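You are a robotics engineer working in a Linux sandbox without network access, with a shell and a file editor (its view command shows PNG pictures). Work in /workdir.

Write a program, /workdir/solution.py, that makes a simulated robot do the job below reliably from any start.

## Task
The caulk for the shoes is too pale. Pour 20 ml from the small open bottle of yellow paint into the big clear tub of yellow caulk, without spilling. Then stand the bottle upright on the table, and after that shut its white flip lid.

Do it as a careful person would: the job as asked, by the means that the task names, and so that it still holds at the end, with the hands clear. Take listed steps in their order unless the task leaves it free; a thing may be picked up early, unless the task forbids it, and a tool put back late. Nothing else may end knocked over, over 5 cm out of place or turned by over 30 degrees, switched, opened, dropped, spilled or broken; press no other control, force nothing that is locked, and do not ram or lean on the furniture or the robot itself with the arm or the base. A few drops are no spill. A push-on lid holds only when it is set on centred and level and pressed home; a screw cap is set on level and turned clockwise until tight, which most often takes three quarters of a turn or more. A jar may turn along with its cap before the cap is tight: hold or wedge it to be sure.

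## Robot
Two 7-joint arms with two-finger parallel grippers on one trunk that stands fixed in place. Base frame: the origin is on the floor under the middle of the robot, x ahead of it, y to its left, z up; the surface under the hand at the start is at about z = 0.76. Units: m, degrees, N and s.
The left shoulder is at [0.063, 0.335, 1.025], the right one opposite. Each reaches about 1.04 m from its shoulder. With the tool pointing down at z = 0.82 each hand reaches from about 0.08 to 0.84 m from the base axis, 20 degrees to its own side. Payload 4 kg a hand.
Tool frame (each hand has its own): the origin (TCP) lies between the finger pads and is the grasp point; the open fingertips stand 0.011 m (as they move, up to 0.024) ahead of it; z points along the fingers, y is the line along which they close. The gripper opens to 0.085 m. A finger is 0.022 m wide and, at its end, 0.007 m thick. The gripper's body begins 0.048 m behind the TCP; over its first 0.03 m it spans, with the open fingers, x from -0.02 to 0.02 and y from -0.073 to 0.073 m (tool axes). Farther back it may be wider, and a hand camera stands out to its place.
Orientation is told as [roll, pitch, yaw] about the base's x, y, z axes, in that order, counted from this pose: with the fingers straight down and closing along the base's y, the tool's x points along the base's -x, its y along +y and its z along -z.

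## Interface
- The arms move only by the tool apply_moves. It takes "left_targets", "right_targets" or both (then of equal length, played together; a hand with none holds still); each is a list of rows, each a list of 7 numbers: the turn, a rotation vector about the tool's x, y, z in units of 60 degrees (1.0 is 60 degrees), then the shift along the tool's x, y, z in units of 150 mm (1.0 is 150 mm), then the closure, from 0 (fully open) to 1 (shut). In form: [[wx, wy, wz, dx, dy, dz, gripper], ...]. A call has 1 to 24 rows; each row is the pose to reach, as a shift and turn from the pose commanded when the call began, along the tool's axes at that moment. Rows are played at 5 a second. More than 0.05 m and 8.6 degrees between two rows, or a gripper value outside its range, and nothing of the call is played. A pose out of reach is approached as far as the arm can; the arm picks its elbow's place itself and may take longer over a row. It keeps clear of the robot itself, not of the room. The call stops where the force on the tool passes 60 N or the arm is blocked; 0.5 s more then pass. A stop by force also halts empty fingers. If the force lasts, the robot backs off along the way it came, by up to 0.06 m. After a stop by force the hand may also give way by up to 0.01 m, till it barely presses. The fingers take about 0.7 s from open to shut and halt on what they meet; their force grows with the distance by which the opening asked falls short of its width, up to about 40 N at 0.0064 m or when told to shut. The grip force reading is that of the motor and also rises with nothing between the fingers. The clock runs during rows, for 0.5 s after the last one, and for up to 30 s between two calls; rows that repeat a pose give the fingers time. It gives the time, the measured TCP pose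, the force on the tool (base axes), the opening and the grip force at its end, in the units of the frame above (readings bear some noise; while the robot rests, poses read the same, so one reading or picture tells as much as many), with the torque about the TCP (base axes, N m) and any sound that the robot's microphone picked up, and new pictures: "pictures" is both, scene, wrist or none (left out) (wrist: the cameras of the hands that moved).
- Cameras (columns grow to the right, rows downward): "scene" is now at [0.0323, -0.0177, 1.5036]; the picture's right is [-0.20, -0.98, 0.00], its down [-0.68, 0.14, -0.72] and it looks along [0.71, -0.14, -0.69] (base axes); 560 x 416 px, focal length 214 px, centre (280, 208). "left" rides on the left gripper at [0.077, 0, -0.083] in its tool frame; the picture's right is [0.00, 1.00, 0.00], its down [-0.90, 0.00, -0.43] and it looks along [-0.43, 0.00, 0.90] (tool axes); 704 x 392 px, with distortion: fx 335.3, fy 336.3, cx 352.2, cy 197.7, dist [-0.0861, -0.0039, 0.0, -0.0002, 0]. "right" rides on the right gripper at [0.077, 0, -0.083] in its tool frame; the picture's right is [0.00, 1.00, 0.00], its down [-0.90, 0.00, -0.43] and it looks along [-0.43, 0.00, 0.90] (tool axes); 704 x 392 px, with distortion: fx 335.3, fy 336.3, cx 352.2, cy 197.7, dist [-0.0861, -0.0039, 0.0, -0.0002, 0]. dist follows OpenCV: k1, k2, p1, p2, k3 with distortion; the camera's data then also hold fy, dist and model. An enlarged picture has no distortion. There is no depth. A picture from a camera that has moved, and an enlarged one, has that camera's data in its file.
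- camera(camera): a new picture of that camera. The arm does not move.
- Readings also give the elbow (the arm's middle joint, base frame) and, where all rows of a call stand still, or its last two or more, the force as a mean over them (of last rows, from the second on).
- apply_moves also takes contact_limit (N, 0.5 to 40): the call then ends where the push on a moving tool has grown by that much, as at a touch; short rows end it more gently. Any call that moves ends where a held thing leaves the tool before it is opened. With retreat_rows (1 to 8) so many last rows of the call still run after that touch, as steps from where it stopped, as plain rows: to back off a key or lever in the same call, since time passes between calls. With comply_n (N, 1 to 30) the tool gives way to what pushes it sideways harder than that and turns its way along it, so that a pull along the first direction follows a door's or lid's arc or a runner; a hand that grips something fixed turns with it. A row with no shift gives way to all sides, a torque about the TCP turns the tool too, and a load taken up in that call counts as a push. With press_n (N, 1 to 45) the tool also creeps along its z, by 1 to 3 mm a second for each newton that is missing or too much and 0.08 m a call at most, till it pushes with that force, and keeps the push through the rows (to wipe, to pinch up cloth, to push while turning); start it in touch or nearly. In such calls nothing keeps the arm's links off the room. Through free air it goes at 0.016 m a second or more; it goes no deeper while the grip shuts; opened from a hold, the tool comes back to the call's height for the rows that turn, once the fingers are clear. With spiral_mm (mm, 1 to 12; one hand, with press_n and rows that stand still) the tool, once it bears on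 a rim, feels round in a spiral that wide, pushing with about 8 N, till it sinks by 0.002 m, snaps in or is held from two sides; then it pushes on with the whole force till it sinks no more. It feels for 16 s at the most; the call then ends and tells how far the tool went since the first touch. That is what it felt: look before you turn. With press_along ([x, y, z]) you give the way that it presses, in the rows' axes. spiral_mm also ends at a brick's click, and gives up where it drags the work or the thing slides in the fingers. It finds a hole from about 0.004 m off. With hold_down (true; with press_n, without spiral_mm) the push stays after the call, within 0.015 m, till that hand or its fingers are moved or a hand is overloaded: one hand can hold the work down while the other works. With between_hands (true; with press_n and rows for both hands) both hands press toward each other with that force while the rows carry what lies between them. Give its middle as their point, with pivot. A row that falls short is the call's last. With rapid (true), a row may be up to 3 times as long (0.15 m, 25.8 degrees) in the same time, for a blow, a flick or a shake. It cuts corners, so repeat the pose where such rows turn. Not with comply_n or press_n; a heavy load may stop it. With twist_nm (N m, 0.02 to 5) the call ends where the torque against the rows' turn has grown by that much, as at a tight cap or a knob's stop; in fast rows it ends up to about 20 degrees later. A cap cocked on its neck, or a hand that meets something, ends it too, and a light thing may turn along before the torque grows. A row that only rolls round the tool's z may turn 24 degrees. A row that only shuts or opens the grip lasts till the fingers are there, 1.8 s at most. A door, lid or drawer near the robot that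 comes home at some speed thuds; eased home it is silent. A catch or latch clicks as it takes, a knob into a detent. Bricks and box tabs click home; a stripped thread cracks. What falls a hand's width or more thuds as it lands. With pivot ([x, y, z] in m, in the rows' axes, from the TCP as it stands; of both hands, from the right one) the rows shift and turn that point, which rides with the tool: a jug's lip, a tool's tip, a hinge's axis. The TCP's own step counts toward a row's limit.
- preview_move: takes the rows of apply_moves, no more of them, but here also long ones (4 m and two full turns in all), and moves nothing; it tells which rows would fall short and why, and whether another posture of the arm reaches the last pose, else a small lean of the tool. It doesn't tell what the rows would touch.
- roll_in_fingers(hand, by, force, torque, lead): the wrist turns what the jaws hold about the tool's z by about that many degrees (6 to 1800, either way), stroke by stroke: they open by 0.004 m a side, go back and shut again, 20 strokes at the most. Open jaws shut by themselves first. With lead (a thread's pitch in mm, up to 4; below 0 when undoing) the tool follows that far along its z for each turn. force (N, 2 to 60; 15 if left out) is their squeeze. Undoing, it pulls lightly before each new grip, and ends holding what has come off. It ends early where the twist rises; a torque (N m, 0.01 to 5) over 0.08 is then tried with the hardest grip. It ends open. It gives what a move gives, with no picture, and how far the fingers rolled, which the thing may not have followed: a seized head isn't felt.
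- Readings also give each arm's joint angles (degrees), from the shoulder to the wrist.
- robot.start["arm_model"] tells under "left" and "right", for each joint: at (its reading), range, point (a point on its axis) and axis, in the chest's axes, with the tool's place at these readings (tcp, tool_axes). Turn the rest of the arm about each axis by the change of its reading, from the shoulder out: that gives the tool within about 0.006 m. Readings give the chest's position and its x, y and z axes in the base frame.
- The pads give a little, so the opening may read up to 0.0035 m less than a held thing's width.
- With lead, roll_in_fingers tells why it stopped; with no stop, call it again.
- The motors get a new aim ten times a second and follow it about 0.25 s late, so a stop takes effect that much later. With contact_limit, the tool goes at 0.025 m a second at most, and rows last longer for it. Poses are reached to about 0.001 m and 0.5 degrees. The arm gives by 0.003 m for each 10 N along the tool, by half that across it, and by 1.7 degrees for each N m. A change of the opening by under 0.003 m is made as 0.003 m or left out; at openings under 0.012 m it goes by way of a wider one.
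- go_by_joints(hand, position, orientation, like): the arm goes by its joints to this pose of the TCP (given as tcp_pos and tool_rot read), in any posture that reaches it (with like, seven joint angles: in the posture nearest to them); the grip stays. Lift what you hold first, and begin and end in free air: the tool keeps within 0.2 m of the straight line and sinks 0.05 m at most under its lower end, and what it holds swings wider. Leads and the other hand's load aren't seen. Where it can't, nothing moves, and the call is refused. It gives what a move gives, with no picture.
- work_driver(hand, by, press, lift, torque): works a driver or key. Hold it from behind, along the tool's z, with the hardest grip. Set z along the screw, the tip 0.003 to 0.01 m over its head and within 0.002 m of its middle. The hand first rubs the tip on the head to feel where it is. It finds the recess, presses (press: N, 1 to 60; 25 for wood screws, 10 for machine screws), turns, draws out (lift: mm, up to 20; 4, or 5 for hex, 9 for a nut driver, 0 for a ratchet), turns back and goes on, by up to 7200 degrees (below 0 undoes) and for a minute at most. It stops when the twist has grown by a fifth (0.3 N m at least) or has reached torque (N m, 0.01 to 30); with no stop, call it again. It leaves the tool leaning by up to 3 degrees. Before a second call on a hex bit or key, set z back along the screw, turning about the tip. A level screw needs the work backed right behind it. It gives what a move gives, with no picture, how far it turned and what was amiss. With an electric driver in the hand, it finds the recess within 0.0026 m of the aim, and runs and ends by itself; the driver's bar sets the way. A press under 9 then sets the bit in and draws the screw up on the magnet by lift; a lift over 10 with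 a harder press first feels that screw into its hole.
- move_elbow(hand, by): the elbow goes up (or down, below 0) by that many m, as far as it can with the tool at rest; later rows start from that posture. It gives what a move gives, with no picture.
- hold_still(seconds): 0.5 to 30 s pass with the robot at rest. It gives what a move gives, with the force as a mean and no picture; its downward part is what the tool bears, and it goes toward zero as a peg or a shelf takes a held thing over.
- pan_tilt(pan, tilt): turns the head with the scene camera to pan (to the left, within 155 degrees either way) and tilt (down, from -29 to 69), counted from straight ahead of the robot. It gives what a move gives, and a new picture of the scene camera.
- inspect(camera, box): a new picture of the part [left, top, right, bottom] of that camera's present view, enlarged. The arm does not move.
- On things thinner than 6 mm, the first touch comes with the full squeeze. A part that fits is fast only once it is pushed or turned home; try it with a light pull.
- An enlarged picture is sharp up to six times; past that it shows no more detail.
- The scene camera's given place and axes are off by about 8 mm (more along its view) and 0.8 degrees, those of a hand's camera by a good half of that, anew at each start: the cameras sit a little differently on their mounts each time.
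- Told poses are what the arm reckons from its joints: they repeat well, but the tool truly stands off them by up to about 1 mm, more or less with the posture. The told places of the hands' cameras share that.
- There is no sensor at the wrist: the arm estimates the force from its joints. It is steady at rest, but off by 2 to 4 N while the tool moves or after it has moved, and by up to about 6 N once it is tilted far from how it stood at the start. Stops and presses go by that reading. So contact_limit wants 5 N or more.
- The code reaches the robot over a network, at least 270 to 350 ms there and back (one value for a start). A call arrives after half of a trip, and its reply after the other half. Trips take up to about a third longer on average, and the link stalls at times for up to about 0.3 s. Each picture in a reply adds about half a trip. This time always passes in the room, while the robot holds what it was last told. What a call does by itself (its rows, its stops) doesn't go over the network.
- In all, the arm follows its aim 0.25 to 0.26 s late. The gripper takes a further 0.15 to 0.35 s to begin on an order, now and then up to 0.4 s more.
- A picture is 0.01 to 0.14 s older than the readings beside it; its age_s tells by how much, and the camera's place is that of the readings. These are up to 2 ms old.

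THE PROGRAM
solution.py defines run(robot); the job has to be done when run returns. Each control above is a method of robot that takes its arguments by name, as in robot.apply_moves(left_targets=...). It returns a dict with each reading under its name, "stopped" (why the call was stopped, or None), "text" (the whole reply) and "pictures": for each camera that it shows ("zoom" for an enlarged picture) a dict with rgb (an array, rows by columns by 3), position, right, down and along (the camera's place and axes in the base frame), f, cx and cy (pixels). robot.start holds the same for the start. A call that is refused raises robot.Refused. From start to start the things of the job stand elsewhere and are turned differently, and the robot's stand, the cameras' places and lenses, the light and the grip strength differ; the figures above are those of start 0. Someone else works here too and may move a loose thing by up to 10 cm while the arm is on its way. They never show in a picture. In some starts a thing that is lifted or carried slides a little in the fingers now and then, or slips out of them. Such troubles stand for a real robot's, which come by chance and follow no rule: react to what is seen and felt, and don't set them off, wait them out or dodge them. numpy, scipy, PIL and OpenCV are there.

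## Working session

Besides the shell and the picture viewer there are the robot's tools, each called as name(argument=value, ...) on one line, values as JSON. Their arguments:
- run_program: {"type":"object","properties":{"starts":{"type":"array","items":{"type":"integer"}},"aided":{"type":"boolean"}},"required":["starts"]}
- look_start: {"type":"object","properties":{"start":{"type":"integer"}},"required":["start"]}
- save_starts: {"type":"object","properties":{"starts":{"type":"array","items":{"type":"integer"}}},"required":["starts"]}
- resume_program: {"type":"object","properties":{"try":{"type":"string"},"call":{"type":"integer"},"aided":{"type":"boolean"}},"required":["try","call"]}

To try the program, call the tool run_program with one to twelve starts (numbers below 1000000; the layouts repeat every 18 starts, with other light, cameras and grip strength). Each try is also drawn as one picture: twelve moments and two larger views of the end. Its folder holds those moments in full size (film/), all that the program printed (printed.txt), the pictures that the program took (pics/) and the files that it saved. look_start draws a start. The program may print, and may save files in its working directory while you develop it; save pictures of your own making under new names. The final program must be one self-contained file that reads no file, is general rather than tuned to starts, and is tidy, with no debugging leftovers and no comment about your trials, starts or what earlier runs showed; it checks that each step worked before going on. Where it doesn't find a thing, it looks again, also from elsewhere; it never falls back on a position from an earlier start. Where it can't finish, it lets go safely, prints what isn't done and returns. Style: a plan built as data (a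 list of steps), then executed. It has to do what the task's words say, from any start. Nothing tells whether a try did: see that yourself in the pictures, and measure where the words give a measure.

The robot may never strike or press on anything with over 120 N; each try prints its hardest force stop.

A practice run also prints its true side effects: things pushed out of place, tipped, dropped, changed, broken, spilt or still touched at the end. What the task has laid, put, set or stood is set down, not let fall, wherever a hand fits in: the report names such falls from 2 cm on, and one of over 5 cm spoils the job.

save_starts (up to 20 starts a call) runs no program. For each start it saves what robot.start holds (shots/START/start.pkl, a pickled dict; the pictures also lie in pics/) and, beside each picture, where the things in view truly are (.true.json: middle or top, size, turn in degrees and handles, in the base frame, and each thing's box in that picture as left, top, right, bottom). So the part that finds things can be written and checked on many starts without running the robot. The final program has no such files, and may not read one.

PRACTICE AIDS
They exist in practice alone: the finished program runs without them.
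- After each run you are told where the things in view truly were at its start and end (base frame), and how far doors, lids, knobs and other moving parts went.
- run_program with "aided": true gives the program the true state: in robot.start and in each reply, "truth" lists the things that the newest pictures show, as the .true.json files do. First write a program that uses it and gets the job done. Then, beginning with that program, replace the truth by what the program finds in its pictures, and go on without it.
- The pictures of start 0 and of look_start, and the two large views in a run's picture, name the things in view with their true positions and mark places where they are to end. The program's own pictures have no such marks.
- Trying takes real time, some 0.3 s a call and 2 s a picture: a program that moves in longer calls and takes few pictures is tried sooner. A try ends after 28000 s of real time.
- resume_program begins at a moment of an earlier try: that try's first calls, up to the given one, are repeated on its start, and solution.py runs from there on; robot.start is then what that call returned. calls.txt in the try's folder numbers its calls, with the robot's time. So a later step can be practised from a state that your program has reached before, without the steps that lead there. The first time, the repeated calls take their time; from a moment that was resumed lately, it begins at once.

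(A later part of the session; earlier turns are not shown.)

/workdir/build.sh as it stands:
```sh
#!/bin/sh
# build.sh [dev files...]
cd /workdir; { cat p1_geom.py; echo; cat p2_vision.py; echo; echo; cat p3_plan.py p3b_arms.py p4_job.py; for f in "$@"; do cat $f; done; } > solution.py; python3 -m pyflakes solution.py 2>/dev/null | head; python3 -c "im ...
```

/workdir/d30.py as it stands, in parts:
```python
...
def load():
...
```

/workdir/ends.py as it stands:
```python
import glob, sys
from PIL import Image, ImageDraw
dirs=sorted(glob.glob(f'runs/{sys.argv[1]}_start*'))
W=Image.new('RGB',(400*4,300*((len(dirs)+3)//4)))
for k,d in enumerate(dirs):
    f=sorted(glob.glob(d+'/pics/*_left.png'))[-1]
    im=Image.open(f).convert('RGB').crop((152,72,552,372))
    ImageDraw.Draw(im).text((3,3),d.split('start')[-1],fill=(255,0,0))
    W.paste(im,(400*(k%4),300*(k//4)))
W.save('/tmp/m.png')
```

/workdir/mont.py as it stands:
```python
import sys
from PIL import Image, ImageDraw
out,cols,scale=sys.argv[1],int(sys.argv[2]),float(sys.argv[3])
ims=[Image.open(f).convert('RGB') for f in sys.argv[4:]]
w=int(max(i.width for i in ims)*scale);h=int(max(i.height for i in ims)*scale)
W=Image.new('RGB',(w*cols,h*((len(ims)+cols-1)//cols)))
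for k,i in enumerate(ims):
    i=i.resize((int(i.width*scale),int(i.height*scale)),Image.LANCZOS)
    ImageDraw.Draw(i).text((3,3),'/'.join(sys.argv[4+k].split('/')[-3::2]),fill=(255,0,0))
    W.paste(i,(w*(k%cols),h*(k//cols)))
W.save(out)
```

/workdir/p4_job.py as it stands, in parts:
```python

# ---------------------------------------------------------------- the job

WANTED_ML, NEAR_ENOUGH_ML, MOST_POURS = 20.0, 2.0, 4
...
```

View /tmp/m.png

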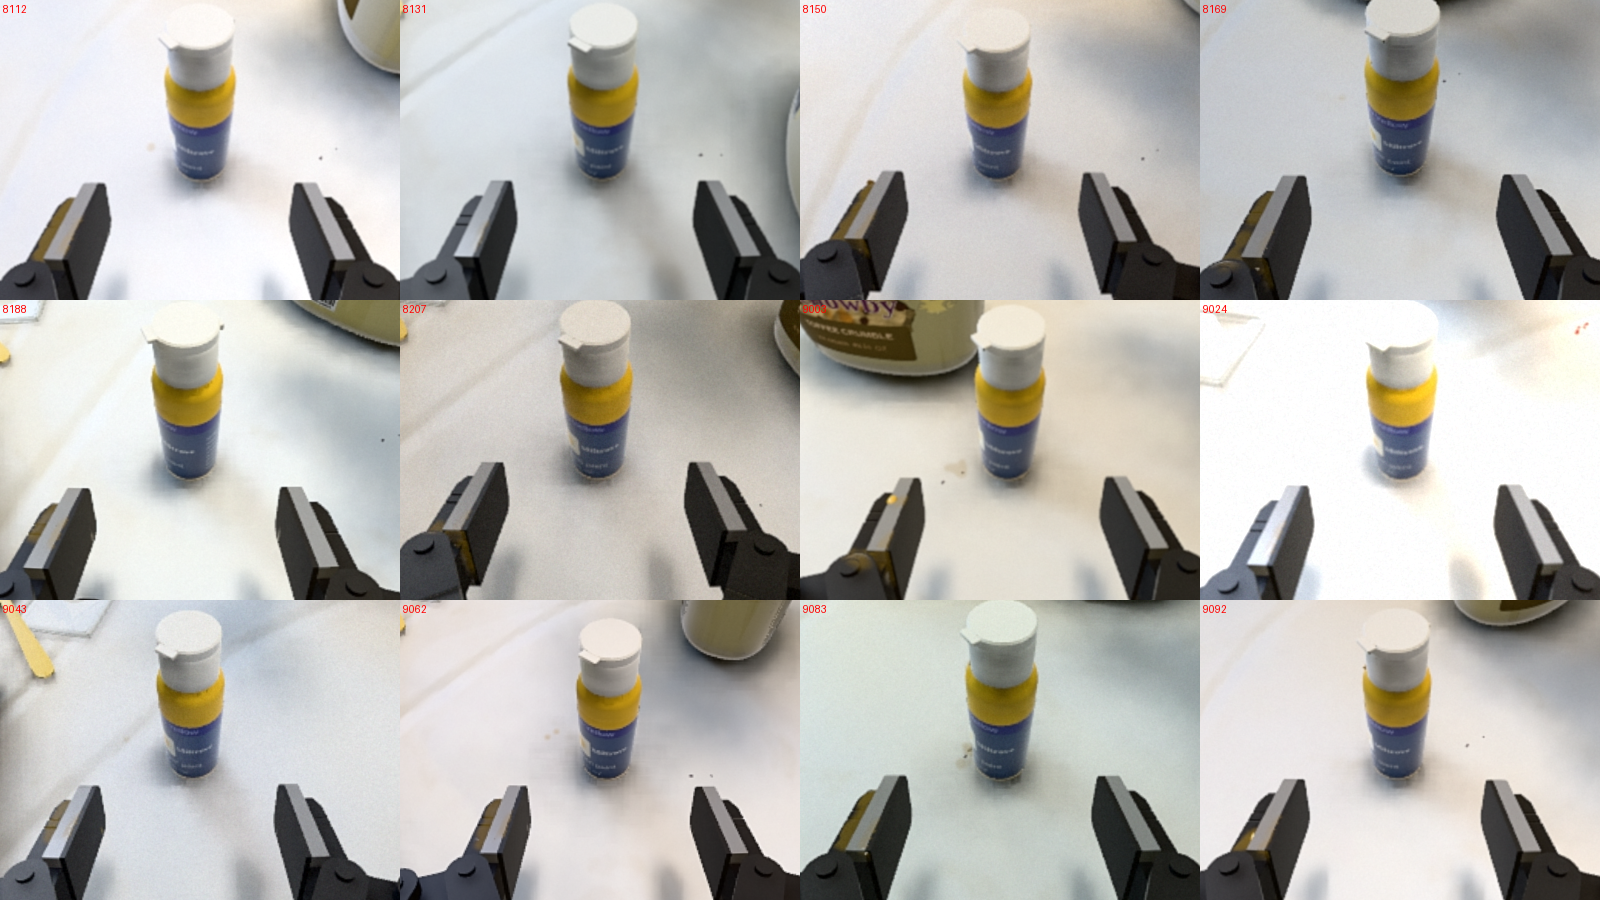

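```bash
cd /workdir && python3 - <<'EOF'
s=open('final_040.py').read()
head="\n# ---------------------------------------------------------------- the job"
open('p4_job.py','w').write(s[s.index(head):])
EOF
./build.sh && cmp solution.py final_040.py && cmp solution.py runs/040_start10008/solution.py && echo "solution.py = version with the wait"; python3 -c "print([s%18 for s in (12018,12037,12056,12075,12094,12113,12132,12153,12174,12195,12215,12232)])"
```

```text
solution.py = version with the wait
[12, 13, 14, 15, 16, 17, 0, 3, 6, 9, 11, 10]
```

run_program(starts=[12018,12037,12056,12075,12094,12113,12132,12153,12174,12195,12215,12232])

```text
start 12018: the program ran to its end; ended at 706 s after 461 calls; force stops 0; side effects: none; picture: runs/042_start12018/film.png
truly, at the start (base frame, m): paint bottle middle [0.765, -0.063, 0.811], turned 11.0 degrees; ice cream tub middle [0.432, -0.073, 0.828], turned 85.0 degrees; craft table top [0.71, -0.075, 0.76], turned -90.0 degrees; flip lid middle [0.76, -0.038, 0.872], turned to 128.0 degrees (shut 0.0, open 150.0); gun trigger middle [0.643, 0.265, 0.779], turned to -0.0 degrees (shut 0.0, open 42.0); plastic spatula middle [0.62, -0.283, 0.764], turned 27.0 degrees; caulking gun middle [0.701, 0.235, 0.782], turned -43.0 degrees
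truly, at the end (base frame, m): paint bottle middle [0.523, 0.129, 0.811], turned 133.0 degrees; ice cream tub middle [0.432, -0.073, 0.828], turned 85.0 degrees; craft table top [0.71, -0.075, 0.76], turned -90.0 degrees; flip lid middle [0.524, 0.129, 0.865], turned to -0.0 degrees (shut 0.0, open 150.0); gun trigger middle [0.643, 0.265, 0.779], turned to -0.0 degrees (shut 0.0, open 42.0); caulking gun middle [0.701, 0.235, 0.782], turned -43.0 degrees; release tab middle [0.643, 0.339, 0.789], turned to -0.0 degrees (shut 0.0, open 10.0); plunger rod middle [0.662, 0.323, 0.789], slid to 0.1072 (shut 0.0, open 0.2); half-used caulk cartridge middle [0.784, 0.205, 0.788], turned -44.0 degrees
truly, parts that move: flip lid turns from 0 (shut) to 150 (open) degrees: 128 at the start, -0 to 128.7 on the way, -0 at the end; gun trigger turns from 0 (shut) to 42 (open) degrees: -0 at the start, -0 to -0 on the way, -0 at the end; shoe strap turns from -58 (shut) to 70 (open) degrees: -58 at the start, -58 to -58 on the way, -58 at the end; release tab turns from 0 (shut) to 10 (open) degrees: -0 at the start, -0 to -0 on the way, -0 at the end; plunger rod slides from 0 (shut) to 200 (open) mm: 107.2 at the start, 107.2 to 107.2 on the way, 107.2 at the end; shoe strap turns from -58 (shut) to 70 (open) degrees: -58 at the start, -58 to -58 on the way, -58 at the end; shoe strap turns from -58 (shut) to 70 (open) degrees: -58 at the start, -58 to -58 on the way, -58 at the end
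Could not bring the bottle to a clear spot yet: the bottle slid down to the table.
Could not bring the bottle to a clear spot yet: the bottle slid down to the table.
Could not pour 20 ml into the tub yet: the bottle slid in the fingers.
Poured 19.9 ml, by weight.
The bottle stands upright with its lid shut.

start 12037: the program ran to its end; ended at 530 s after 286 calls; force stops 0; side effects: none; picture: runs/042_start12037/film.png
truly, at the start (base frame, m): paint bottle middle [0.8, -0.006, 0.811], turned 101.0 degrees; ice cream tub middle [0.474, 0.075, 0.828], turned -75.0 degrees; craft table top [0.76, -0.025, 0.76], turned -90.0 degrees; flip lid middle [0.775, -0.011, 0.872], turned to 128.0 degrees (shut 0.0, open 150.0)
truly, at the end (base frame, m): paint bottle middle [0.647, 0.089, 0.811], turned 133.0 degrees; ice cream tub middle [0.474, 0.075, 0.828], turned -75.0 degrees; craft table top [0.76, -0.025, 0.76], turned -90.0 degrees; flip lid middle [0.647, 0.089, 0.865], turned to -0.0 degrees (shut 0.0, open 150.0); gun trigger middle [0.693, 0.315, 0.779], turned to -0.0 degrees (shut 0.0, open 42.0); caulking gun middle [0.751, 0.285, 0.782], turned -43.0 degrees; half-used caulk cartridge middle [0.834, 0.255, 0.788], turned -44.0 degrees; plunger rod middle [0.712, 0.373, 0.789], slid to 0.1072 (shut 0.0, open 0.2); release tab middle [0.693, 0.389, 0.789], turned to -0.0 degrees (shut 0.0, open 10.0); shoe strap middle [0.845, -0.196, 0.892], turned to -58.0 degrees (shut -58.0, open 70.0); clear square lid middle [0.91, 0.08, 0.763], turned -68.0 degrees; plastic spatula middle [0.67, -0.233, 0.764], turned 27.0 degrees; caulked platform shoe middle [0.841, -0.187, 0.866], turned -66.0 degrees; plastic spoon middle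 [0.933, 0.125, 0.766], turned -20.0 degrees
truly, parts that move: flip lid turns from 0 (shut) to 150 (open) degrees: 128 at the start, -0 to 128.7 on the way, -0 at the end; shoe strap turns from -58 (shut) to 70 (open) degrees: -58 at the start, -58 to -58 on the way, -58 at the end; release tab turns from 0 (shut) to 10 (open) degrees: -0 at the start, -0 to -0 on the way, -0 at the end; plunger rod slides from 0 (shut) to 200 (open) mm: 107.2 at the start, 107.2 to 107.2 on the way, 107.2 at the end; gun trigger turns from 0 (shut) to 42 (open) degrees: -0 at the start, -0 to -0 on the way, -0 at the end
Poured 19.6 ml, by weight.
The bottle stands upright with its lid shut.

start 12056: the program ran to its end; ended at 588 s after 402 calls; force stops 0; side effects: none; picture: runs/042_start12056/film.png
truly, at the start (base frame, m): paint bottle middle [0.514, 0.009, 0.811], turned 0.0 degrees; ice cream tub middle [0.328, -0.094, 0.828], turned -43.0 degrees; craft table top [0.66, -0.075, 0.76], turned -90.0 degrees; flip lid middle [0.514, 0.035, 0.872], turned to 128.0 degrees (shut 0.0, open 150.0); gun trigger middle [0.593, 0.265, 0.779], turned to -0.0 degrees (shut 0.0, open 42.0); caulking gun middle [0.651, 0.235, 0.782], turned -43.0 degrees; shoe strap middle [0.745, -0.246, 0.892], turned to -58.0 degrees (shut -58.0, open 70.0); plunger rod middle [0.612, 0.323, 0.789], slid to 0.1072 (shut 0.0, open 0.2); release tab middle [0.593, 0.339, 0.789], turned to -0.0 degrees (shut 0.0, open 10.0); plastic spatula middle [0.57, -0.283, 0.764], turned 27.0 degrees; half-used caulk cartridge middle [0.734, 0.205, 0.788], turned -44.0 degrees
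truly, at the end (base frame, m): paint bottle middle [0.575, 0.099, 0.811], turned 133.0 degrees; ice cream tub middle [0.328, -0.094, 0.828], turned -43.0 degrees; craft table top [0.66, -0.075, 0.76], turned -90.0 degrees; flip lid middle [0.575, 0.099, 0.865], turned to -0.0 degrees (shut 0.0, open 150.0); gun trigger middle [0.593, 0.265, 0.779], turned to -0.0 degrees (shut 0.0, open 42.0); caulking gun middle [0.651, 0.235, 0.782], turned -43.0 degrees; plunger rod middle [0.612, 0.323, 0.789], slid to 0.1072 (shut 0.0, open 0.2); release tab middle [0.593, 0.339, 0.789], turned to -0.0 degrees (shut 0.0, open 10.0); half-used caulk cartridge middle [0.734, 0.205, 0.788], turned -44.0 degrees; shoe strap middle [0.745, -0.246, 0.892], turned to -58.0 degrees (shut -58.0, open 70.0); clear square lid middle [0.81, 0.03, 0.763], turned -68.0 degrees; plastic spoon middle [0.833, 0.075, 0.766], turned -20.0 degrees; caulked platform shoe middle [0.741, -0.237, 0.866], turned -66.0 degrees
truly, parts that move: flip lid turns from 0 (shut) to 150 (open) degrees: 128 at the start, -0 to 128.8 on the way, -0 at the end; gun trigger turns from 0 (shut) to 42 (open) degrees: -0 at the start, -0 to -0 on the way, -0 at the end; shoe strap turns from -58 (shut) to 70 (open) degrees: -58 at the start, -58 to -58 on the way, -58 at the end; plunger rod slides from 0 (shut) to 200 (open) mm: 107.2 at the start, 107.2 to 107.2 on the way, 107.2 at the end; release tab turns from 0 (shut) to 10 (open) degrees: -0 at the start, -0 to -0 on the way, -0 at the end
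Poured 20.1 ml, by weight.
The bottle stands upright with its lid shut.

start 12075: the program ran to its end; ended at 498 s after 313 calls; force stops 0; side effects: none; picture: runs/042_start12075/film.png
truly, at the start (base frame, m): paint bottle middle [0.685, 0.011, 0.811], turned 141.0 degrees; ice cream tub middle [0.544, -0.055, 0.828], turned 13.0 degrees; craft table top [0.71, -0.075, 0.76], turned -90.0 degrees; flip lid middle [0.669, -0.009, 0.872], turned to 128.0 degrees (shut 0.0, open 150.0); gun trigger middle [0.643, 0.265, 0.779], turned to -0.0 degrees (shut 0.0, open 42.0); release tab middle [0.643, 0.339, 0.789], turned to -0.0 degrees (shut 0.0, open 10.0); plastic spatula middle [0.62, -0.283, 0.764], turned 27.0 degrees; plunger rod middle [0.662, 0.323, 0.789], slid to 0.1072 (shut 0.0, open 0.2); caulking gun middle [0.701, 0.235, 0.782], turned -43.0 degrees; shoe strap middle [0.795, -0.246, 0.892], turned to -58.0 degrees (shut -58.0, open 70.0)
truly, at the end (base frame, m): paint bottle middle [0.529, 0.13, 0.811], turned 131.0 degrees; ice cream tub middle [0.544, -0.055, 0.828], turned 13.0 degrees; craft table top [0.71, -0.075, 0.76], turned -90.0 degrees; flip lid middle [0.529, 0.13, 0.865], turned to -0.0 degrees (shut 0.0, open 150.0); gun trigger middle [0.643, 0.265, 0.779], turned to -0.0 degrees (shut 0.0, open 42.0); caulking gun middle [0.701, 0.235, 0.782], turned -43.0 degrees; release tab middle [0.643, 0.339, 0.789], turned to -0.0 degrees (shut 0.0, open 10.0); plunger rod middle [0.662, 0.323, 0.789], slid to 0.1072 (shut 0.0, open 0.2); half-used caulk cartridge middle [0.784, 0.205, 0.788], turned -44.0 degrees
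truly, parts that move: flip lid turns from 0 (shut) to 150 (open) degrees: 128 at the start, -0 to 128.7 on the way, -0 at the end; gun trigger turns from 0 (shut) to 42 (open) degrees: -0 at the start, -0 to -0 on the way, -0 at the end; release tab turns from 0 (shut) to 10 (open) degrees: -0 at the start, -0 to -0 on the way, -0 at the end; plunger rod slides from 0 (shut) to 200 (open) mm: 107.2 at the start, 107.2 to 107.2 on the way, 107.2 at the end; shoe strap turns from -58 (shut) to 70 (open) degrees: -58 at the start, -58 to -58 on the way, -58 at the end
Poured 20.2 ml, by weight.
The bottle stands upright with its lid shut.

start 12094: the program ran to its end; ended at 582 s after 364 calls; force stops 0; side effects: none; picture: runs/042_start12094/film.png
truly, at the start (base frame, m): paint bottle middle [0.711, -0.036, 0.811], turned -49.0 degrees; ice cream tub middle [0.49, -0.071, 0.828], turned -18.0 degrees; craft table top [0.66, -0.075, 0.76], turned -90.0 degrees; flip lid middle [0.73, -0.019, 0.872], turned to 128.0 degrees (shut 0.0, open 150.0); plastic spatula middle [0.57, -0.283, 0.764], turned 27.0 degrees; shoe strap middle [0.745, -0.246, 0.892], turned to -58.0 degrees (shut -58.0, open 70.0)
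truly, at the end (base frame, m): paint bottle middle [0.572, 0.081, 0.811], turned 176.0 degrees; ice cream tub middle [0.49, -0.071, 0.828], turned -18.0 degrees; craft table top [0.66, -0.075, 0.76], turned -90.0 degrees; flip lid middle [0.573, 0.081, 0.865], turned to -0.0 degrees (shut 0.0, open 150.0); gun trigger middle [0.593, 0.265, 0.779], turned to -0.0 degrees (shut 0.0, open 42.0); caulking gun middle [0.651, 0.235, 0.782], turned -43.0 degrees; plunger rod middle [0.612, 0.323, 0.789], slid to 0.1072 (shut 0.0, open 0.2); half-used caulk cartridge middle [0.734, 0.205, 0.788], turned -43.0 degrees; release tab middle [0.593, 0.339, 0.789], turned to -0.0 degrees (shut 0.0, open 10.0); caulked platform shoe middle [0.741, -0.237, 0.866], turned -66.0 degrees; clear square lid middle [0.81, 0.03, 0.763], turned -68.0 degrees; plastic spatula middle [0.57, -0.283, 0.764], turned 27.0 degrees; plastic spoon middle [0.833, 0.075, 0.766], turned -19.0 degrees; jar cap middle [0.917, -0.051, 0.825], turned -88.0 degrees
truly, parts that move: flip lid turns from 0 (shut) to 150 (open) degrees: 128 at the start, -0 to 128.7 on the way, -0 at the end; shoe strap turns from -58 (shut) to 70 (open) degrees: -58 at the start, -58 to -58 on the way, -58 at the end; release tab turns from 0 (shut) to 10 (open) degrees: -0 at the start, -0 to -0 on the way, -0 at the end; plunger rod slides from 0 (shut) to 200 (open) mm: 107.2 at the start, 107.2 to 107.2 on the way, 107.2 at the end; gun trigger turns from 0 (shut) to 42 (open) degrees: -0 at the start, -0 to -0 on the way, -0 at the end
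Poured 20.0 ml, by weight.
The bottle stands upright with its lid shut.

start 12113: the program ran to its end; ended at 871 s after 609 calls; force stops 0; side effects: none; picture: runs/042_start12113/film.png
truly, at the start (base frame, m): paint bottle middle [0.677, -0.058, 0.811], turned -42.0 degrees; ice cream tub middle [0.476, -0.075, 0.828], turned 148.0 degrees; craft table top [0.71, -0.075, 0.76], turned -90.0 degrees; flip lid middle [0.694, -0.039, 0.872], turned to 128.0 degrees (shut 0.0, open 150.0); gun trigger middle [0.643, 0.265, 0.779], turned to -0.0 degrees (shut 0.0, open 42.0); caulking gun middle [0.701, 0.235, 0.782], turned -43.0 degrees; release tab middle [0.643, 0.339, 0.789], turned to -0.0 degrees (shut 0.0, open 10.0); plunger rod middle [0.662, 0.323, 0.789], slid to 0.1072 (shut 0.0, open 0.2)
truly, at the end (base frame, m): paint bottle middle [0.547, 0.126, 0.811], turned 132.0 degrees; ice cream tub middle [0.476, -0.075, 0.828], turned 148.0 degrees; craft table top [0.71, -0.075, 0.76], turned -90.0 degrees; flip lid middle [0.548, 0.126, 0.865], turned to -0.0 degrees (shut 0.0, open 150.0); gun trigger middle [0.643, 0.265, 0.779], turned to -0.0 degrees (shut 0.0, open 42.0); caulking gun middle [0.701, 0.235, 0.782], turned -43.0 degrees; plunger rod middle [0.662, 0.323, 0.789], slid to 0.1072 (shut 0.0, open 0.2); release tab middle [0.643, 0.339, 0.789], turned to -0.0 degrees (shut 0.0, open 10.0); half-used caulk cartridge middle [0.784, 0.205, 0.788], turned -44.0 degrees
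truly, parts that move: flip lid turns from 0 (shut) to 150 (open) degrees: 128 at the start, -0 to 129.1 on the way, -0 at the end; gun trigger turns from 0 (shut) to 42 (open) degrees: -0 at the start, -0 to -0 on the way, -0 at the end; release tab turns from 0 (shut) to 10 (open) degrees: -0 at the start, -0 to -0 on the way, -0 at the end; plunger rod slides from 0 (shut) to 200 (open) mm: 107.2 at the start, 107.2 to 107.2 on the way, 107.2 at the end; shoe strap turns from -58 (shut) to 70 (open) degrees: -58 at the start, -58 to -58 on the way, -58 at the end
Could not bring the bottle to a clear spot yet: the bottle slid down to the table.
Could not pour 20 ml into the tub yet: the bottle slid in the fingers.
Poured 19.8 ml, by weight.
The bottle stands upright with its lid shut.

start 12132: the program ran to its end; ended at 726 s after 490 calls; force stops 0; side effects: none; picture: runs/042_start12132/film.png
truly, at the start (base frame, m): paint bottle middle [0.724, 0.074, 0.811], turned 16.0 degrees; ice cream tub middle [0.473, -0.16, 0.828], turned 104.0 degrees; craft table top [0.76, -0.025, 0.76], turned -90.0 degrees; flip lid middle [0.717, 0.099, 0.872], turned to 128.0 degrees (shut 0.0, open 150.0)
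truly, at the end (base frame, m): paint bottle middle [0.541, 0.102, 0.811], turned 148.0 degrees; ice cream tub middle [0.473, -0.16, 0.828], turned 104.0 degrees; craft table top [0.76, -0.025, 0.76], turned -90.0 degrees; flip lid middle [0.541, 0.102, 0.865], turned to -0.0 degrees (shut 0.0, open 150.0); gun trigger middle [0.693, 0.315, 0.779], turned to -0.0 degrees (shut 0.0, open 42.0); caulking gun middle [0.751, 0.285, 0.782], turned -43.0 degrees; release tab middle [0.693, 0.389, 0.789], turned to -0.0 degrees (shut 0.0, open 10.0); plunger rod middle [0.712, 0.373, 0.789], slid to 0.1072 (shut 0.0, open 0.2); plastic spatula middle [0.67, -0.233, 0.764], turned 27.0 degrees; shoe strap middle [0.845, -0.196, 0.892], turned to -58.0 degrees (shut -58.0, open 70.0)
truly, parts that move: flip lid turns from 0 (shut) to 150 (open) degrees: 128 at the start, -0 to 128.3 on the way, -0 at the end; shoe strap turns from -58 (shut) to 70 (open) degrees: -58 at the start, -58 to -58 on the way, -58 at the end; release tab turns from 0 (shut) to 10 (open) degrees: -0 at the start, -0 to -0 on the way, -0 at the end; plunger rod slides from 0 (shut) to 200 (open) mm: 107.2 at the start, 107.2 to 107.2 on the way, 107.2 at the end; gun trigger turns from 0 (shut) to 42 (open) degrees: -0 at the start, -0 to -0 on the way, -0 at the end
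Could not pour 20 ml into the tub yet: the bottle slipped.
Poured 19.7 ml, by weight.
The bottle stands upright with its lid shut.

start 12153: the program ran to its end; ended at 543 s after 318 calls; force stops 0; side effects: none; picture: runs/042_start12153/film.png
truly, at the start (base frame, m): paint bottle middle [0.744, 0.016, 0.811], turned 69.0 degrees; ice cream tub middle [0.575, -0.001, 0.828], turned 172.0 degrees; craft table top [0.71, -0.025, 0.76], turned -90.0 degrees; flip lid middle [0.72, 0.025, 0.872], turned to 128.0 degrees (shut 0.0, open 150.0); plastic spatula middle [0.62, -0.233, 0.764], turned 27.0 degrees; gun trigger middle [0.643, 0.315, 0.779], turned to -0.0 degrees (shut 0.0, open 42.0); shoe strap middle [0.795, -0.196, 0.892], turned to -58.0 degrees (shut -58.0, open 70.0); caulking gun middle [0.701, 0.285, 0.782], turned -43.0 degrees; release tab middle [0.643, 0.389, 0.789], turned to -0.0 degrees (shut 0.0, open 10.0); plunger rod middle [0.662, 0.373, 0.789], slid to 0.1072 (shut 0.0, open 0.2)
truly, at the end (base frame, m): paint bottle middle [0.544, 0.166, 0.811], turned 133.0 degrees; ice cream tub middle [0.575, -0.001, 0.828], turned 172.0 degrees; craft table top [0.71, -0.025, 0.76], turned -90.0 degrees; flip lid middle [0.544, 0.166, 0.865], turned to -0.0 degrees (shut 0.0, open 150.0); gun trigger middle [0.643, 0.315, 0.779], turned to -0.0 degrees (shut 0.0, open 42.0); caulking gun middle [0.701, 0.285, 0.782], turned -43.0 degrees; plunger rod middle [0.662, 0.373, 0.789], slid to 0.1072 (shut 0.0, open 0.2); release tab middle [0.643, 0.389, 0.789], turned to -0.0 degrees (shut 0.0, open 10.0); half-used caulk cartridge middle [0.784, 0.255, 0.788], turned -43.0 degrees
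truly, parts that move: flip lid turns from 0 (shut) to 150 (open) degrees: 128 at the start, -0 to 128.7 on the way, -0 at the end; gun trigger turns from 0 (shut) to 42 (open) degrees: -0 at the start, -0 to -0 on the way, -0 at the end; shoe strap turns from -58 (shut) to 70 (open) degrees: -58 at the start, -58 to -58 on the way, -58 at the end; release tab turns from 0 (shut) to 10 (open) degrees: -0 at the start, -0 to -0 on the way, -0 at the end; plunger rod slides from 0 (shut) to 200 (open) mm: 107.2 at the start, 107.2 to 107.2 on the way, 107.2 at the end
Poured 20.4 ml, by weight.
The bottle stands upright with its lid shut.

start 12174: the program ran to its end; ended at 535 s after 353 calls; force stops 0; side effects: none; picture: runs/042_start12174/film.png
truly, at the start (base frame, m): paint bottle middle [0.663, 0.087, 0.811], turned 170.0 degrees; ice cream tub middle [0.353, 0.021, 0.828], turned -12.0 degrees; craft table top [0.71, -0.025, 0.76], turned -90.0 degrees; flip lid middle [0.659, 0.061, 0.872], turned to 128.0 degrees (shut 0.0, open 150.0); plastic spatula middle [0.62, -0.233, 0.764], turned 27.0 degrees; shoe strap middle [0.795, -0.196, 0.892], turned to -58.0 degrees (shut -58.0, open 70.0)
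truly, at the end (base frame, m): paint bottle middle [0.707, 0.087, 0.811], turned -180.0 degrees; ice cream tub middle [0.353, 0.021, 0.828], turned -12.0 degrees; craft table top [0.71, -0.025, 0.76], turned -90.0 degrees; flip lid middle [0.707, 0.087, 0.865], turned to -0.0 degrees (shut 0.0, open 150.0); shoe strap middle [0.795, -0.196, 0.892], turned to -58.0 degrees (shut -58.0, open 70.0); caulked platform shoe middle [0.791, -0.187, 0.866], turned -66.0 degrees; half-used caulk cartridge middle [0.784, 0.255, 0.788], turned -44.0 degrees; caulking gun middle [0.701, 0.285, 0.782], turned -43.0 degrees; gun trigger middle [0.643, 0.315, 0.779], turned to -0.0 degrees (shut 0.0, open 42.0); jar cap middle [0.967, -0.002, 0.825], turned -88.0 degrees; clear square lid middle [0.86, 0.08, 0.763], turned -68.0 degrees; plunger rod middle [0.662, 0.373, 0.789], slid to 0.1072 (shut 0.0, open 0.2); release tab middle [0.643, 0.389, 0.789], turned to -0.0 degrees (shut 0.0, open 10.0); plastic spoon middle [0.883, 0.125, 0.766], turned -20.0 degrees; square bead jar middle [0.967, -0.002, 0.794], turned -88.0 degrees; plastic spatula middle [0.62, -0.233, 0.764], turned 27.0 degrees
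truly, parts that move: flip lid turns from 0 (shut) to 150 (open) degrees: 128 at the start, -0 to 128.8 on the way, -0 at the end; shoe strap turns from -58 (shut) to 70 (open) degrees: -58 at the start, -58 to -58 on the way, -58 at the end; release tab turns from 0 (shut) to 10 (open) degrees: -0 at the start, -0 to -0 on the way, -0 at the end; plunger rod slides from 0 (shut) to 200 (open) mm: 107.2 at the start, 107.2 to 107.2 on the way, 107.2 at the end; gun trigger turns from 0 (shut) to 42 (open) degrees: -0 at the start, -0 to -0 on the way, -0 at the end
Could not pour 20 ml into the tub yet: the bottle slid in the fingers.
Poured 19.9 ml, by weight.
The bottle stands upright with its lid shut.

start 12195: the program ran to its end; ended at 558 s after 325 calls; force stops 0; side effects: none; picture: runs/042_start12195/film.png
truly, at the start (base frame, m): paint bottle middle [0.627, -0.084, 0.811], turned -6.0 degrees; ice cream tub middle [0.361, -0.121, 0.828], turned 126.0 degrees; craft table top [0.71, -0.125, 0.76], turned -90.0 degrees; flip lid middle [0.63, -0.058, 0.872], turned to 128.0 degrees (shut 0.0, open 150.0); gun trigger middle [0.643, 0.215, 0.779], turned to -0.0 degrees (shut 0.0, open 42.0); caulking gun middle [0.701, 0.185, 0.782], turned -43.0 degrees; plastic spatula middle [0.62, -0.333, 0.764], turned 27.0 degrees; release tab middle [0.643, 0.289, 0.789], turned to -0.0 degrees (shut 0.0, open 10.0); plunger rod middle [0.662, 0.273, 0.789], slid to 0.1072 (shut 0.0, open 0.2)
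truly, at the end (base frame, m): paint bottle middle [0.521, 0.079, 0.811], turned 178.0 degrees; ice cream tub middle [0.361, -0.121, 0.828], turned 126.0 degrees; craft table top [0.71, -0.125, 0.76], turned -90.0 degrees; flip lid middle [0.521, 0.079, 0.865], turned to -0.0 degrees (shut 0.0, open 150.0); gun trigger middle [0.643, 0.215, 0.779], turned to -0.0 degrees (shut 0.0, open 42.0); caulking gun middle [0.701, 0.185, 0.782], turned -43.0 degrees; release tab middle [0.643, 0.289, 0.789], turned to -0.0 degrees (shut 0.0, open 10.0); plunger rod middle [0.662, 0.273, 0.789], slid to 0.1072 (shut 0.0, open 0.2); half-used caulk cartridge middle [0.784, 0.155, 0.788], turned -43.0 degrees
truly, parts that move: flip lid turns from 0 (shut) to 150 (open) degrees: 128 at the start, -0 to 128.7 on the way, -0 at the end; gun trigger turns from 0 (shut) to 42 (open) degrees: -0 at the start, -0 to -0 on the way, -0 at the end; release tab turns from 0 (shut) to 10 (open) degrees: -0 at the start, -0 to -0 on the way, -0 at the end; plunger rod slides from 0 (shut) to 200 (open) mm: 107.2 at the start, 107.2 to 107.2 on the way, 107.2 at the end; shoe strap turns from -58 (shut) to 70 (open) degrees: -58 at the start, -58 to -58 on the way, -58 at the end
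Poured 19.2 ml, by weight.
The bottle stands upright with its lid shut.

start 12215: the program ran to its end; ended at 483 s after 286 calls; force stops 0; side effects: none; picture: runs/042_start12215/film.png
truly, at the start (base frame, m): paint bottle middle [0.763, 0.01, 0.811], turned 39.0 degrees; ice cream tub middle [0.449, -0.146, 0.828], turned -180.0 degrees; craft table top [0.76, -0.075, 0.76], turned -90.0 degrees; flip lid middle [0.747, 0.03, 0.872], turned to 128.0 degrees (shut 0.0, open 150.0)
truly, at the end (base frame, m): paint bottle middle [0.529, 0.085, 0.811], turned 132.0 degrees; ice cream tub middle [0.449, -0.146, 0.828], turned -180.0 degrees; craft table top [0.76, -0.075, 0.76], turned -90.0 degrees; flip lid middle [0.53, 0.085, 0.865], turned to -0.0 degrees (shut 0.0, open 150.0); gun trigger middle [0.693, 0.265, 0.779], turned to -0.0 degrees (shut 0.0, open 42.0); caulking gun middle [0.751, 0.235, 0.782], turned -43.0 degrees; release tab middle [0.693, 0.339, 0.789], turned to -0.0 degrees (shut 0.0, open 10.0); plunger rod middle [0.712, 0.323, 0.789], slid to 0.1072 (shut 0.0, open 0.2); half-used caulk cartridge middle [0.834, 0.205, 0.788], turned -44.0 degrees
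truly, parts that move: flip lid turns from 0 (shut) to 150 (open) degrees: 128 at the start, -0 to 128.5 on the way, -0 at the end; shoe strap turns from -58 (shut) to 70 (open) degrees: -58 at the start, -58 to -58 on the way, -58 at the end; release tab turns from 0 (shut) to 10 (open) degrees: -0 at the start, -0 to -0 on the way, -0 at the end; plunger rod slides from 0 (shut) to 200 (open) mm: 107.2 at the start, 107.2 to 107.2 on the way, 107.2 at the end; gun trigger turns from 0 (shut) to 42 (open) degrees: -0 at the start, -0 to -0 on the way, -0 at the end
Poured 19.7 ml, by weight.
The bottle stands upright with its lid shut.

start 12232: the program ran to its end; ended at 500 s after 299 calls; force stops 0; side effects: none; picture: runs/042_start12232/film.png
truly, at the start (base frame, m): paint bottle middle [0.767, -0.042, 0.811], turned 55.0 degrees; ice cream tub middle [0.322, -0.081, 0.828], turned 46.0 degrees; craft table top [0.66, -0.025, 0.76], turned -90.0 degrees; flip lid middle [0.746, -0.027, 0.872], turned to 128.0 degrees (shut 0.0, open 150.0)
truly, at the end (base frame, m): paint bottle middle [0.564, 0.089, 0.811], turned 132.0 degrees; ice cream tub middle [0.322, -0.081, 0.828], turned 46.0 degrees; craft table top [0.66, -0.025, 0.76], turned -90.0 degrees; flip lid middle [0.564, 0.09, 0.865], turned to -0.0 degrees (shut 0.0, open 150.0); gun trigger middle [0.593, 0.315, 0.779], turned to -0.0 degrees (shut 0.0, open 42.0); caulking gun middle [0.651, 0.285, 0.782], turned -43.0 degrees; half-used caulk cartridge middle [0.734, 0.255, 0.788], turned -44.0 degrees; plunger rod middle [0.612, 0.373, 0.789], slid to 0.1072 (shut 0.0, open 0.2); release tab middle [0.593, 0.389, 0.789], turned to -0.0 degrees (shut 0.0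, open 10.0); shoe strap middle [0.745, -0.196, 0.892], turned to -58.0 degrees (shut -58.0, open 70.0); caulked platform shoe middle [0.741, -0.187, 0.866], turned -66.0 degrees; clear square lid middle [0.81, 0.08, 0.763], turned -68.0 degrees; plastic spatula middle [0.57, -0.233, 0.764], turned 27.0 degrees; plastic spoon middle [0.833, 0.125, 0.766], turned -20.0 degrees
truly, parts that move: flip lid turns from 0 (shut) to 150 (open) degrees: 128 at the start, -0 to 128.7 on the way, -0 at the end; shoe strap turns from -58 (shut) to 70 (open) degrees: -58 at the start, -58 to -58 on the way, -58 at the end; plunger rod slides from 0 (shut) to 200 (open) mm: 107.2 at the start, 107.2 to 107.2 on the way, 107.2 at the end; release tab turns from 0 (shut) to 10 (open) degrees: -0 at the start, -0 to -0 on the way, -0 at the end; gun trigger turns from 0 (shut) to 42 (open) degrees: -0 at the start, -0 to -0 on the way, -0 at the end; shoe strap turns from -58 (shut) to 70 (open) degrees: -58 at the start, -58 to -58 on the way, -58 at the end; shoe strap turns from -58 (shut) to 70 (open) degrees: -58 at the start, -58 to -58 on the way, -58 at the end
Poured 19.8 ml, by weight.
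The bottle stands upright with its lid shut.
```

```bash
cd /workdir && cmp solution.py runs/042_start12132/solution.py && echo "solution.py = tested file"; grep -h Poured runs/040_start*/printed.txt runs/042_start*/printed.txt | sort | sed -n '1p;$p'; grep -l "Could not\|Not done" runs/040_start*/printed.txt runs/042_start*/printed.txt; python3 ends.py 042; python3 - <<'EOF'
import glob, json
from PIL import Image, ImageDraw
d='runs/042_start12132'
fs=sorted(glob.glob(d+'/pics/*_left.png'))
info=[(f, json.load(open(f[:-4]+'.json'))) for f in fs]
print(list(info[0][1].keys()))
print([(f.split('/')[-1][:-9], round(j['position'][2],2)) for f,j in info])
print([f.split('/')[-1] for f in sorted(glob.glob(d+'/pics/*.png')) if 'left' not in f])
EOF
```

```text
solution.py = tested file
Poured 18.9 ml, by weight.
Poured 20.6 ml, by weight.
runs/040_start10103/printed.txt
runs/042_start12018/printed.txt
runs/042_start12113/printed.txt
runs/042_start12132/printed.txt
runs/042_start12174/printed.txt
['position', 'right', 'down', 'along', 'f', 'cx', 'cy', 'fy', 'dist', 'model', 'age_s']
[('000', 1.27), ('006', 1.21), ('007', 1.21), ('008', 1.21), ('009', 1.21), ('012', 1.21), ('013', 1.21), ('014', 1.21), ('015', 1.21), ('021', 1.01), ('023', 0.96), ('024', 0.96), ('025', 0.96), ('026', 0.96), ('029', 0.92), ('030', 0.92), ('031', 0.92), ('032', 0.92), ('042', 1.01), ('043', 1.02), ('044', 1.02), ('045', 1.02), ('047', 0.96), ('048', 0.96), ('049', 0.96), ('051', 0.96), ('053', 0.92), ('054', 0.92), ('055', 0.92), ('059', 0.92), ('060', 0.92), ('061', 0.92), ('062', 0.92), ('065', 0.93), ('066', 0.93), ('067', 0.93), ('068', 0.93), ('070', 0.93), ('073', 0.93), ('076', 0.93), ('077', 0.93), ('078', 0.93), ('079', 0.93), ('081', 0.93), ('082', 0.93), ('084', 0.93), ('085', 0.93),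 ('094', 0.95), ('095', 0.95), ('096', 0.95), ('097', 0.95), ('103', 1.01), ('104', 1.02), ('105', 1.02), ('106', 1.02), ('108', 0.96), ('110', 0.96), ('111', 0.96), ('112', 0.96), ('114', 0.92), ('153', 0.93), ('191', 0.93), ('229', 0.92), ('237', 1.01), ('238', 1.01), ('239', 1.01), ('240', 1.01), ('242', 0.96), ('243', 0.96), ('245', 0.92), ('248', 0.92), ('251', 0.93), ('252', 0.93), ('254', 0.93), ('256', 0.93), ('257', 0.93), ('258', 0.93), ('259', 0.93), ('267', 0.95), ('268', 0.95), ('269', 0.95), ('270', 0.95), ('277', 1.01), ('278', 1.02), ('279', 1.02), ('282', 0.96), ('283', 0.96), ('284', 0.96), ('285', 0.96), ('287', 0.92), ('290', 0.92), ('292', 0.94), ('294', 0.96), ('307', 1.21), ('308', 1.21), ('309', 1.21), ('310', 1.21), ('313', 1.21), ('314', 1.21), ('315', 1.21), ('316', 1.21), ('323', 1.01), ('324', 1.01), ('325', 1.01), ('326', 1.01), ('328', 0.96), ('329', 0.96), ('330', 0.96), ('331', 0.96), ('333', 0.92), ('337', 0.92), ('339', 0.94), ('341', 0.96), ('342', 0.96), ('344', 0.98), ('345', 0.98), ('346', 0.98), ('347', 0.98), ('349', 1.0), ('350', 1.0), ('351', 1.0), ('352', 1.0), ('354', 1.02), ('355', 1.02), ('357', 1.1), ('358', 1.1), ('359', 1.1), ('360', 1.1), ('363', 1.1), ('364', 1.1), ('365', 1.1), ('366', 1.1), ('374', 1.1), ('376', 1.1), ('377', 1.1), ('378', 1.1), ('382', 0.97), ('387', 0.92), ('423', 0.93), ('459', 0.92), ('466', 1.01), ('467', 1.01), ('468', 1.01), ('469', 1.01), ('471', 0.96), ('472', 0.96), ('473', 0.96), ('474', 0.96), ('476', 0.92), ('480', 0.92), ('482', 0.93), ('484', 0.93), ('491', 0.95), ('492', 0.95), ('494', 0.95), ('495', 0.95), ('500', 1.01), ('502', 1.01), ('503', 1.01), ('504', 1.01), ('506', 0.96), ('507', 0.96), ('508', 0.96), ('509', 0.96), ('511', 0.92), ('512', 0.92), ('513', 0.92), ('516', 0.92), ('517',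 0.92), ('533', 0.95), ('534', 0.95), ('535', 0.95), ('536', 0.95)]
['000_right.png', '000_scene.png', '003_right.png', '016_scene.png', '272_right.png', '305_right.png', '317_scene.png', '319_right.png', '367_right.png']
```

View /tmp/m.png

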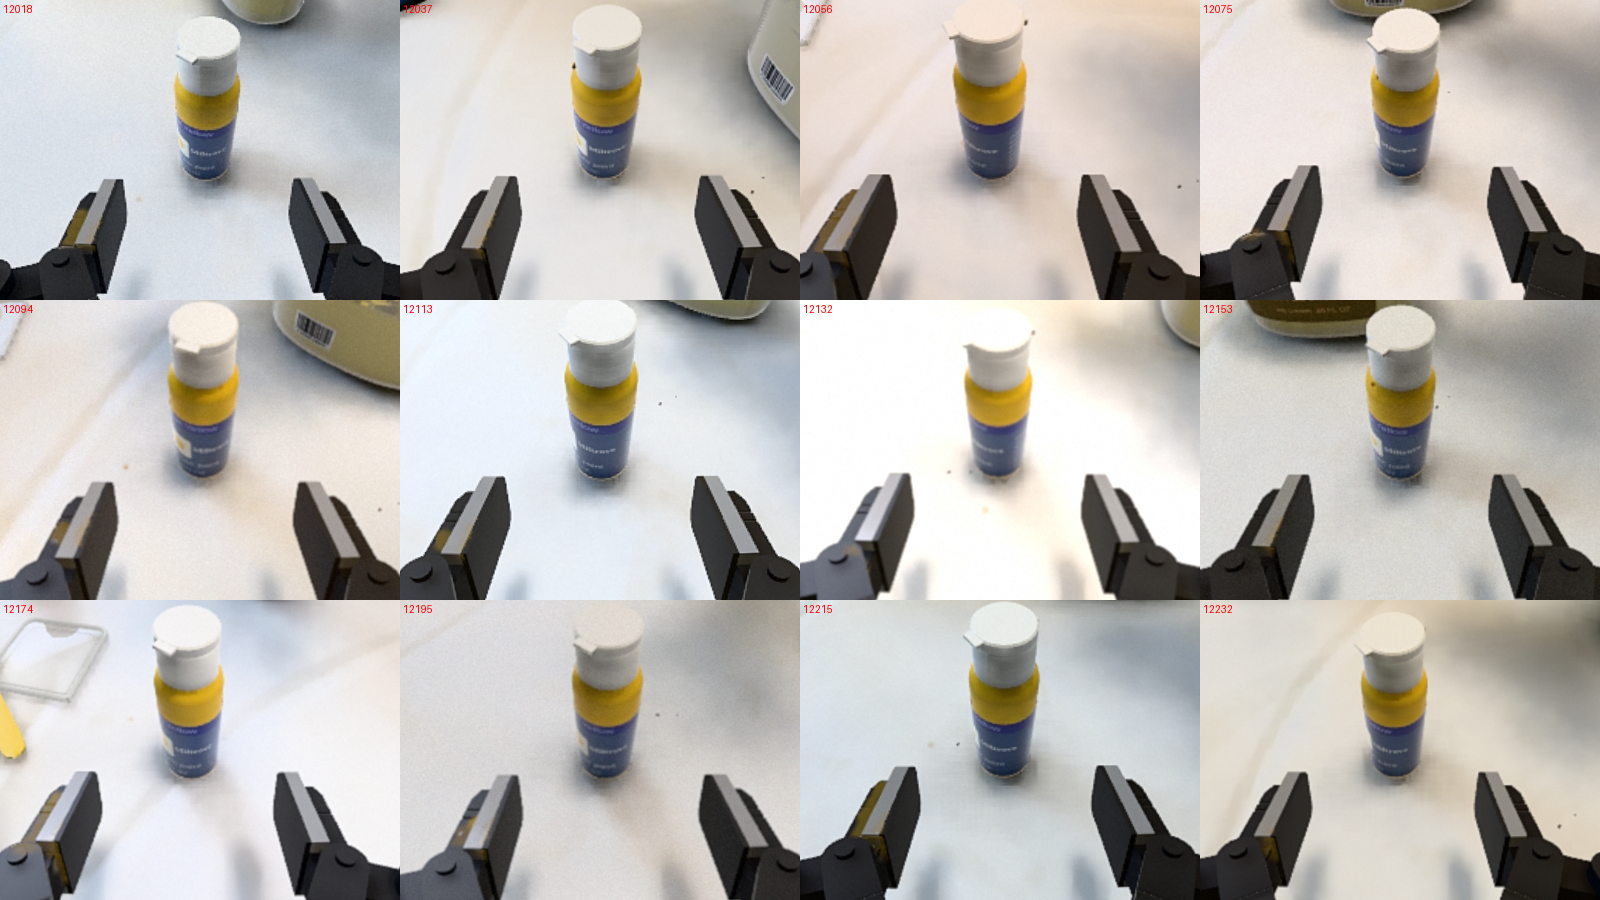

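```bash
cd /workdir && P=runs/042_start12132/pics; python3 mont.py /tmp/m.png 2 0.75 $P/290_left.png $P/292_left.png $P/294_left.png $P/331_left.png
```

```text
(no output)
```

View /tmp/m.png

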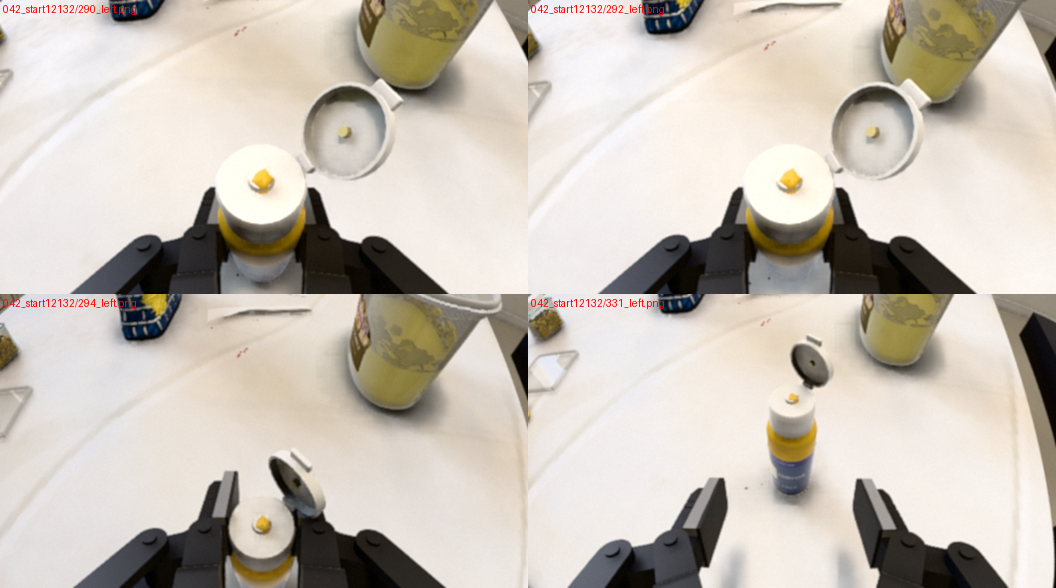

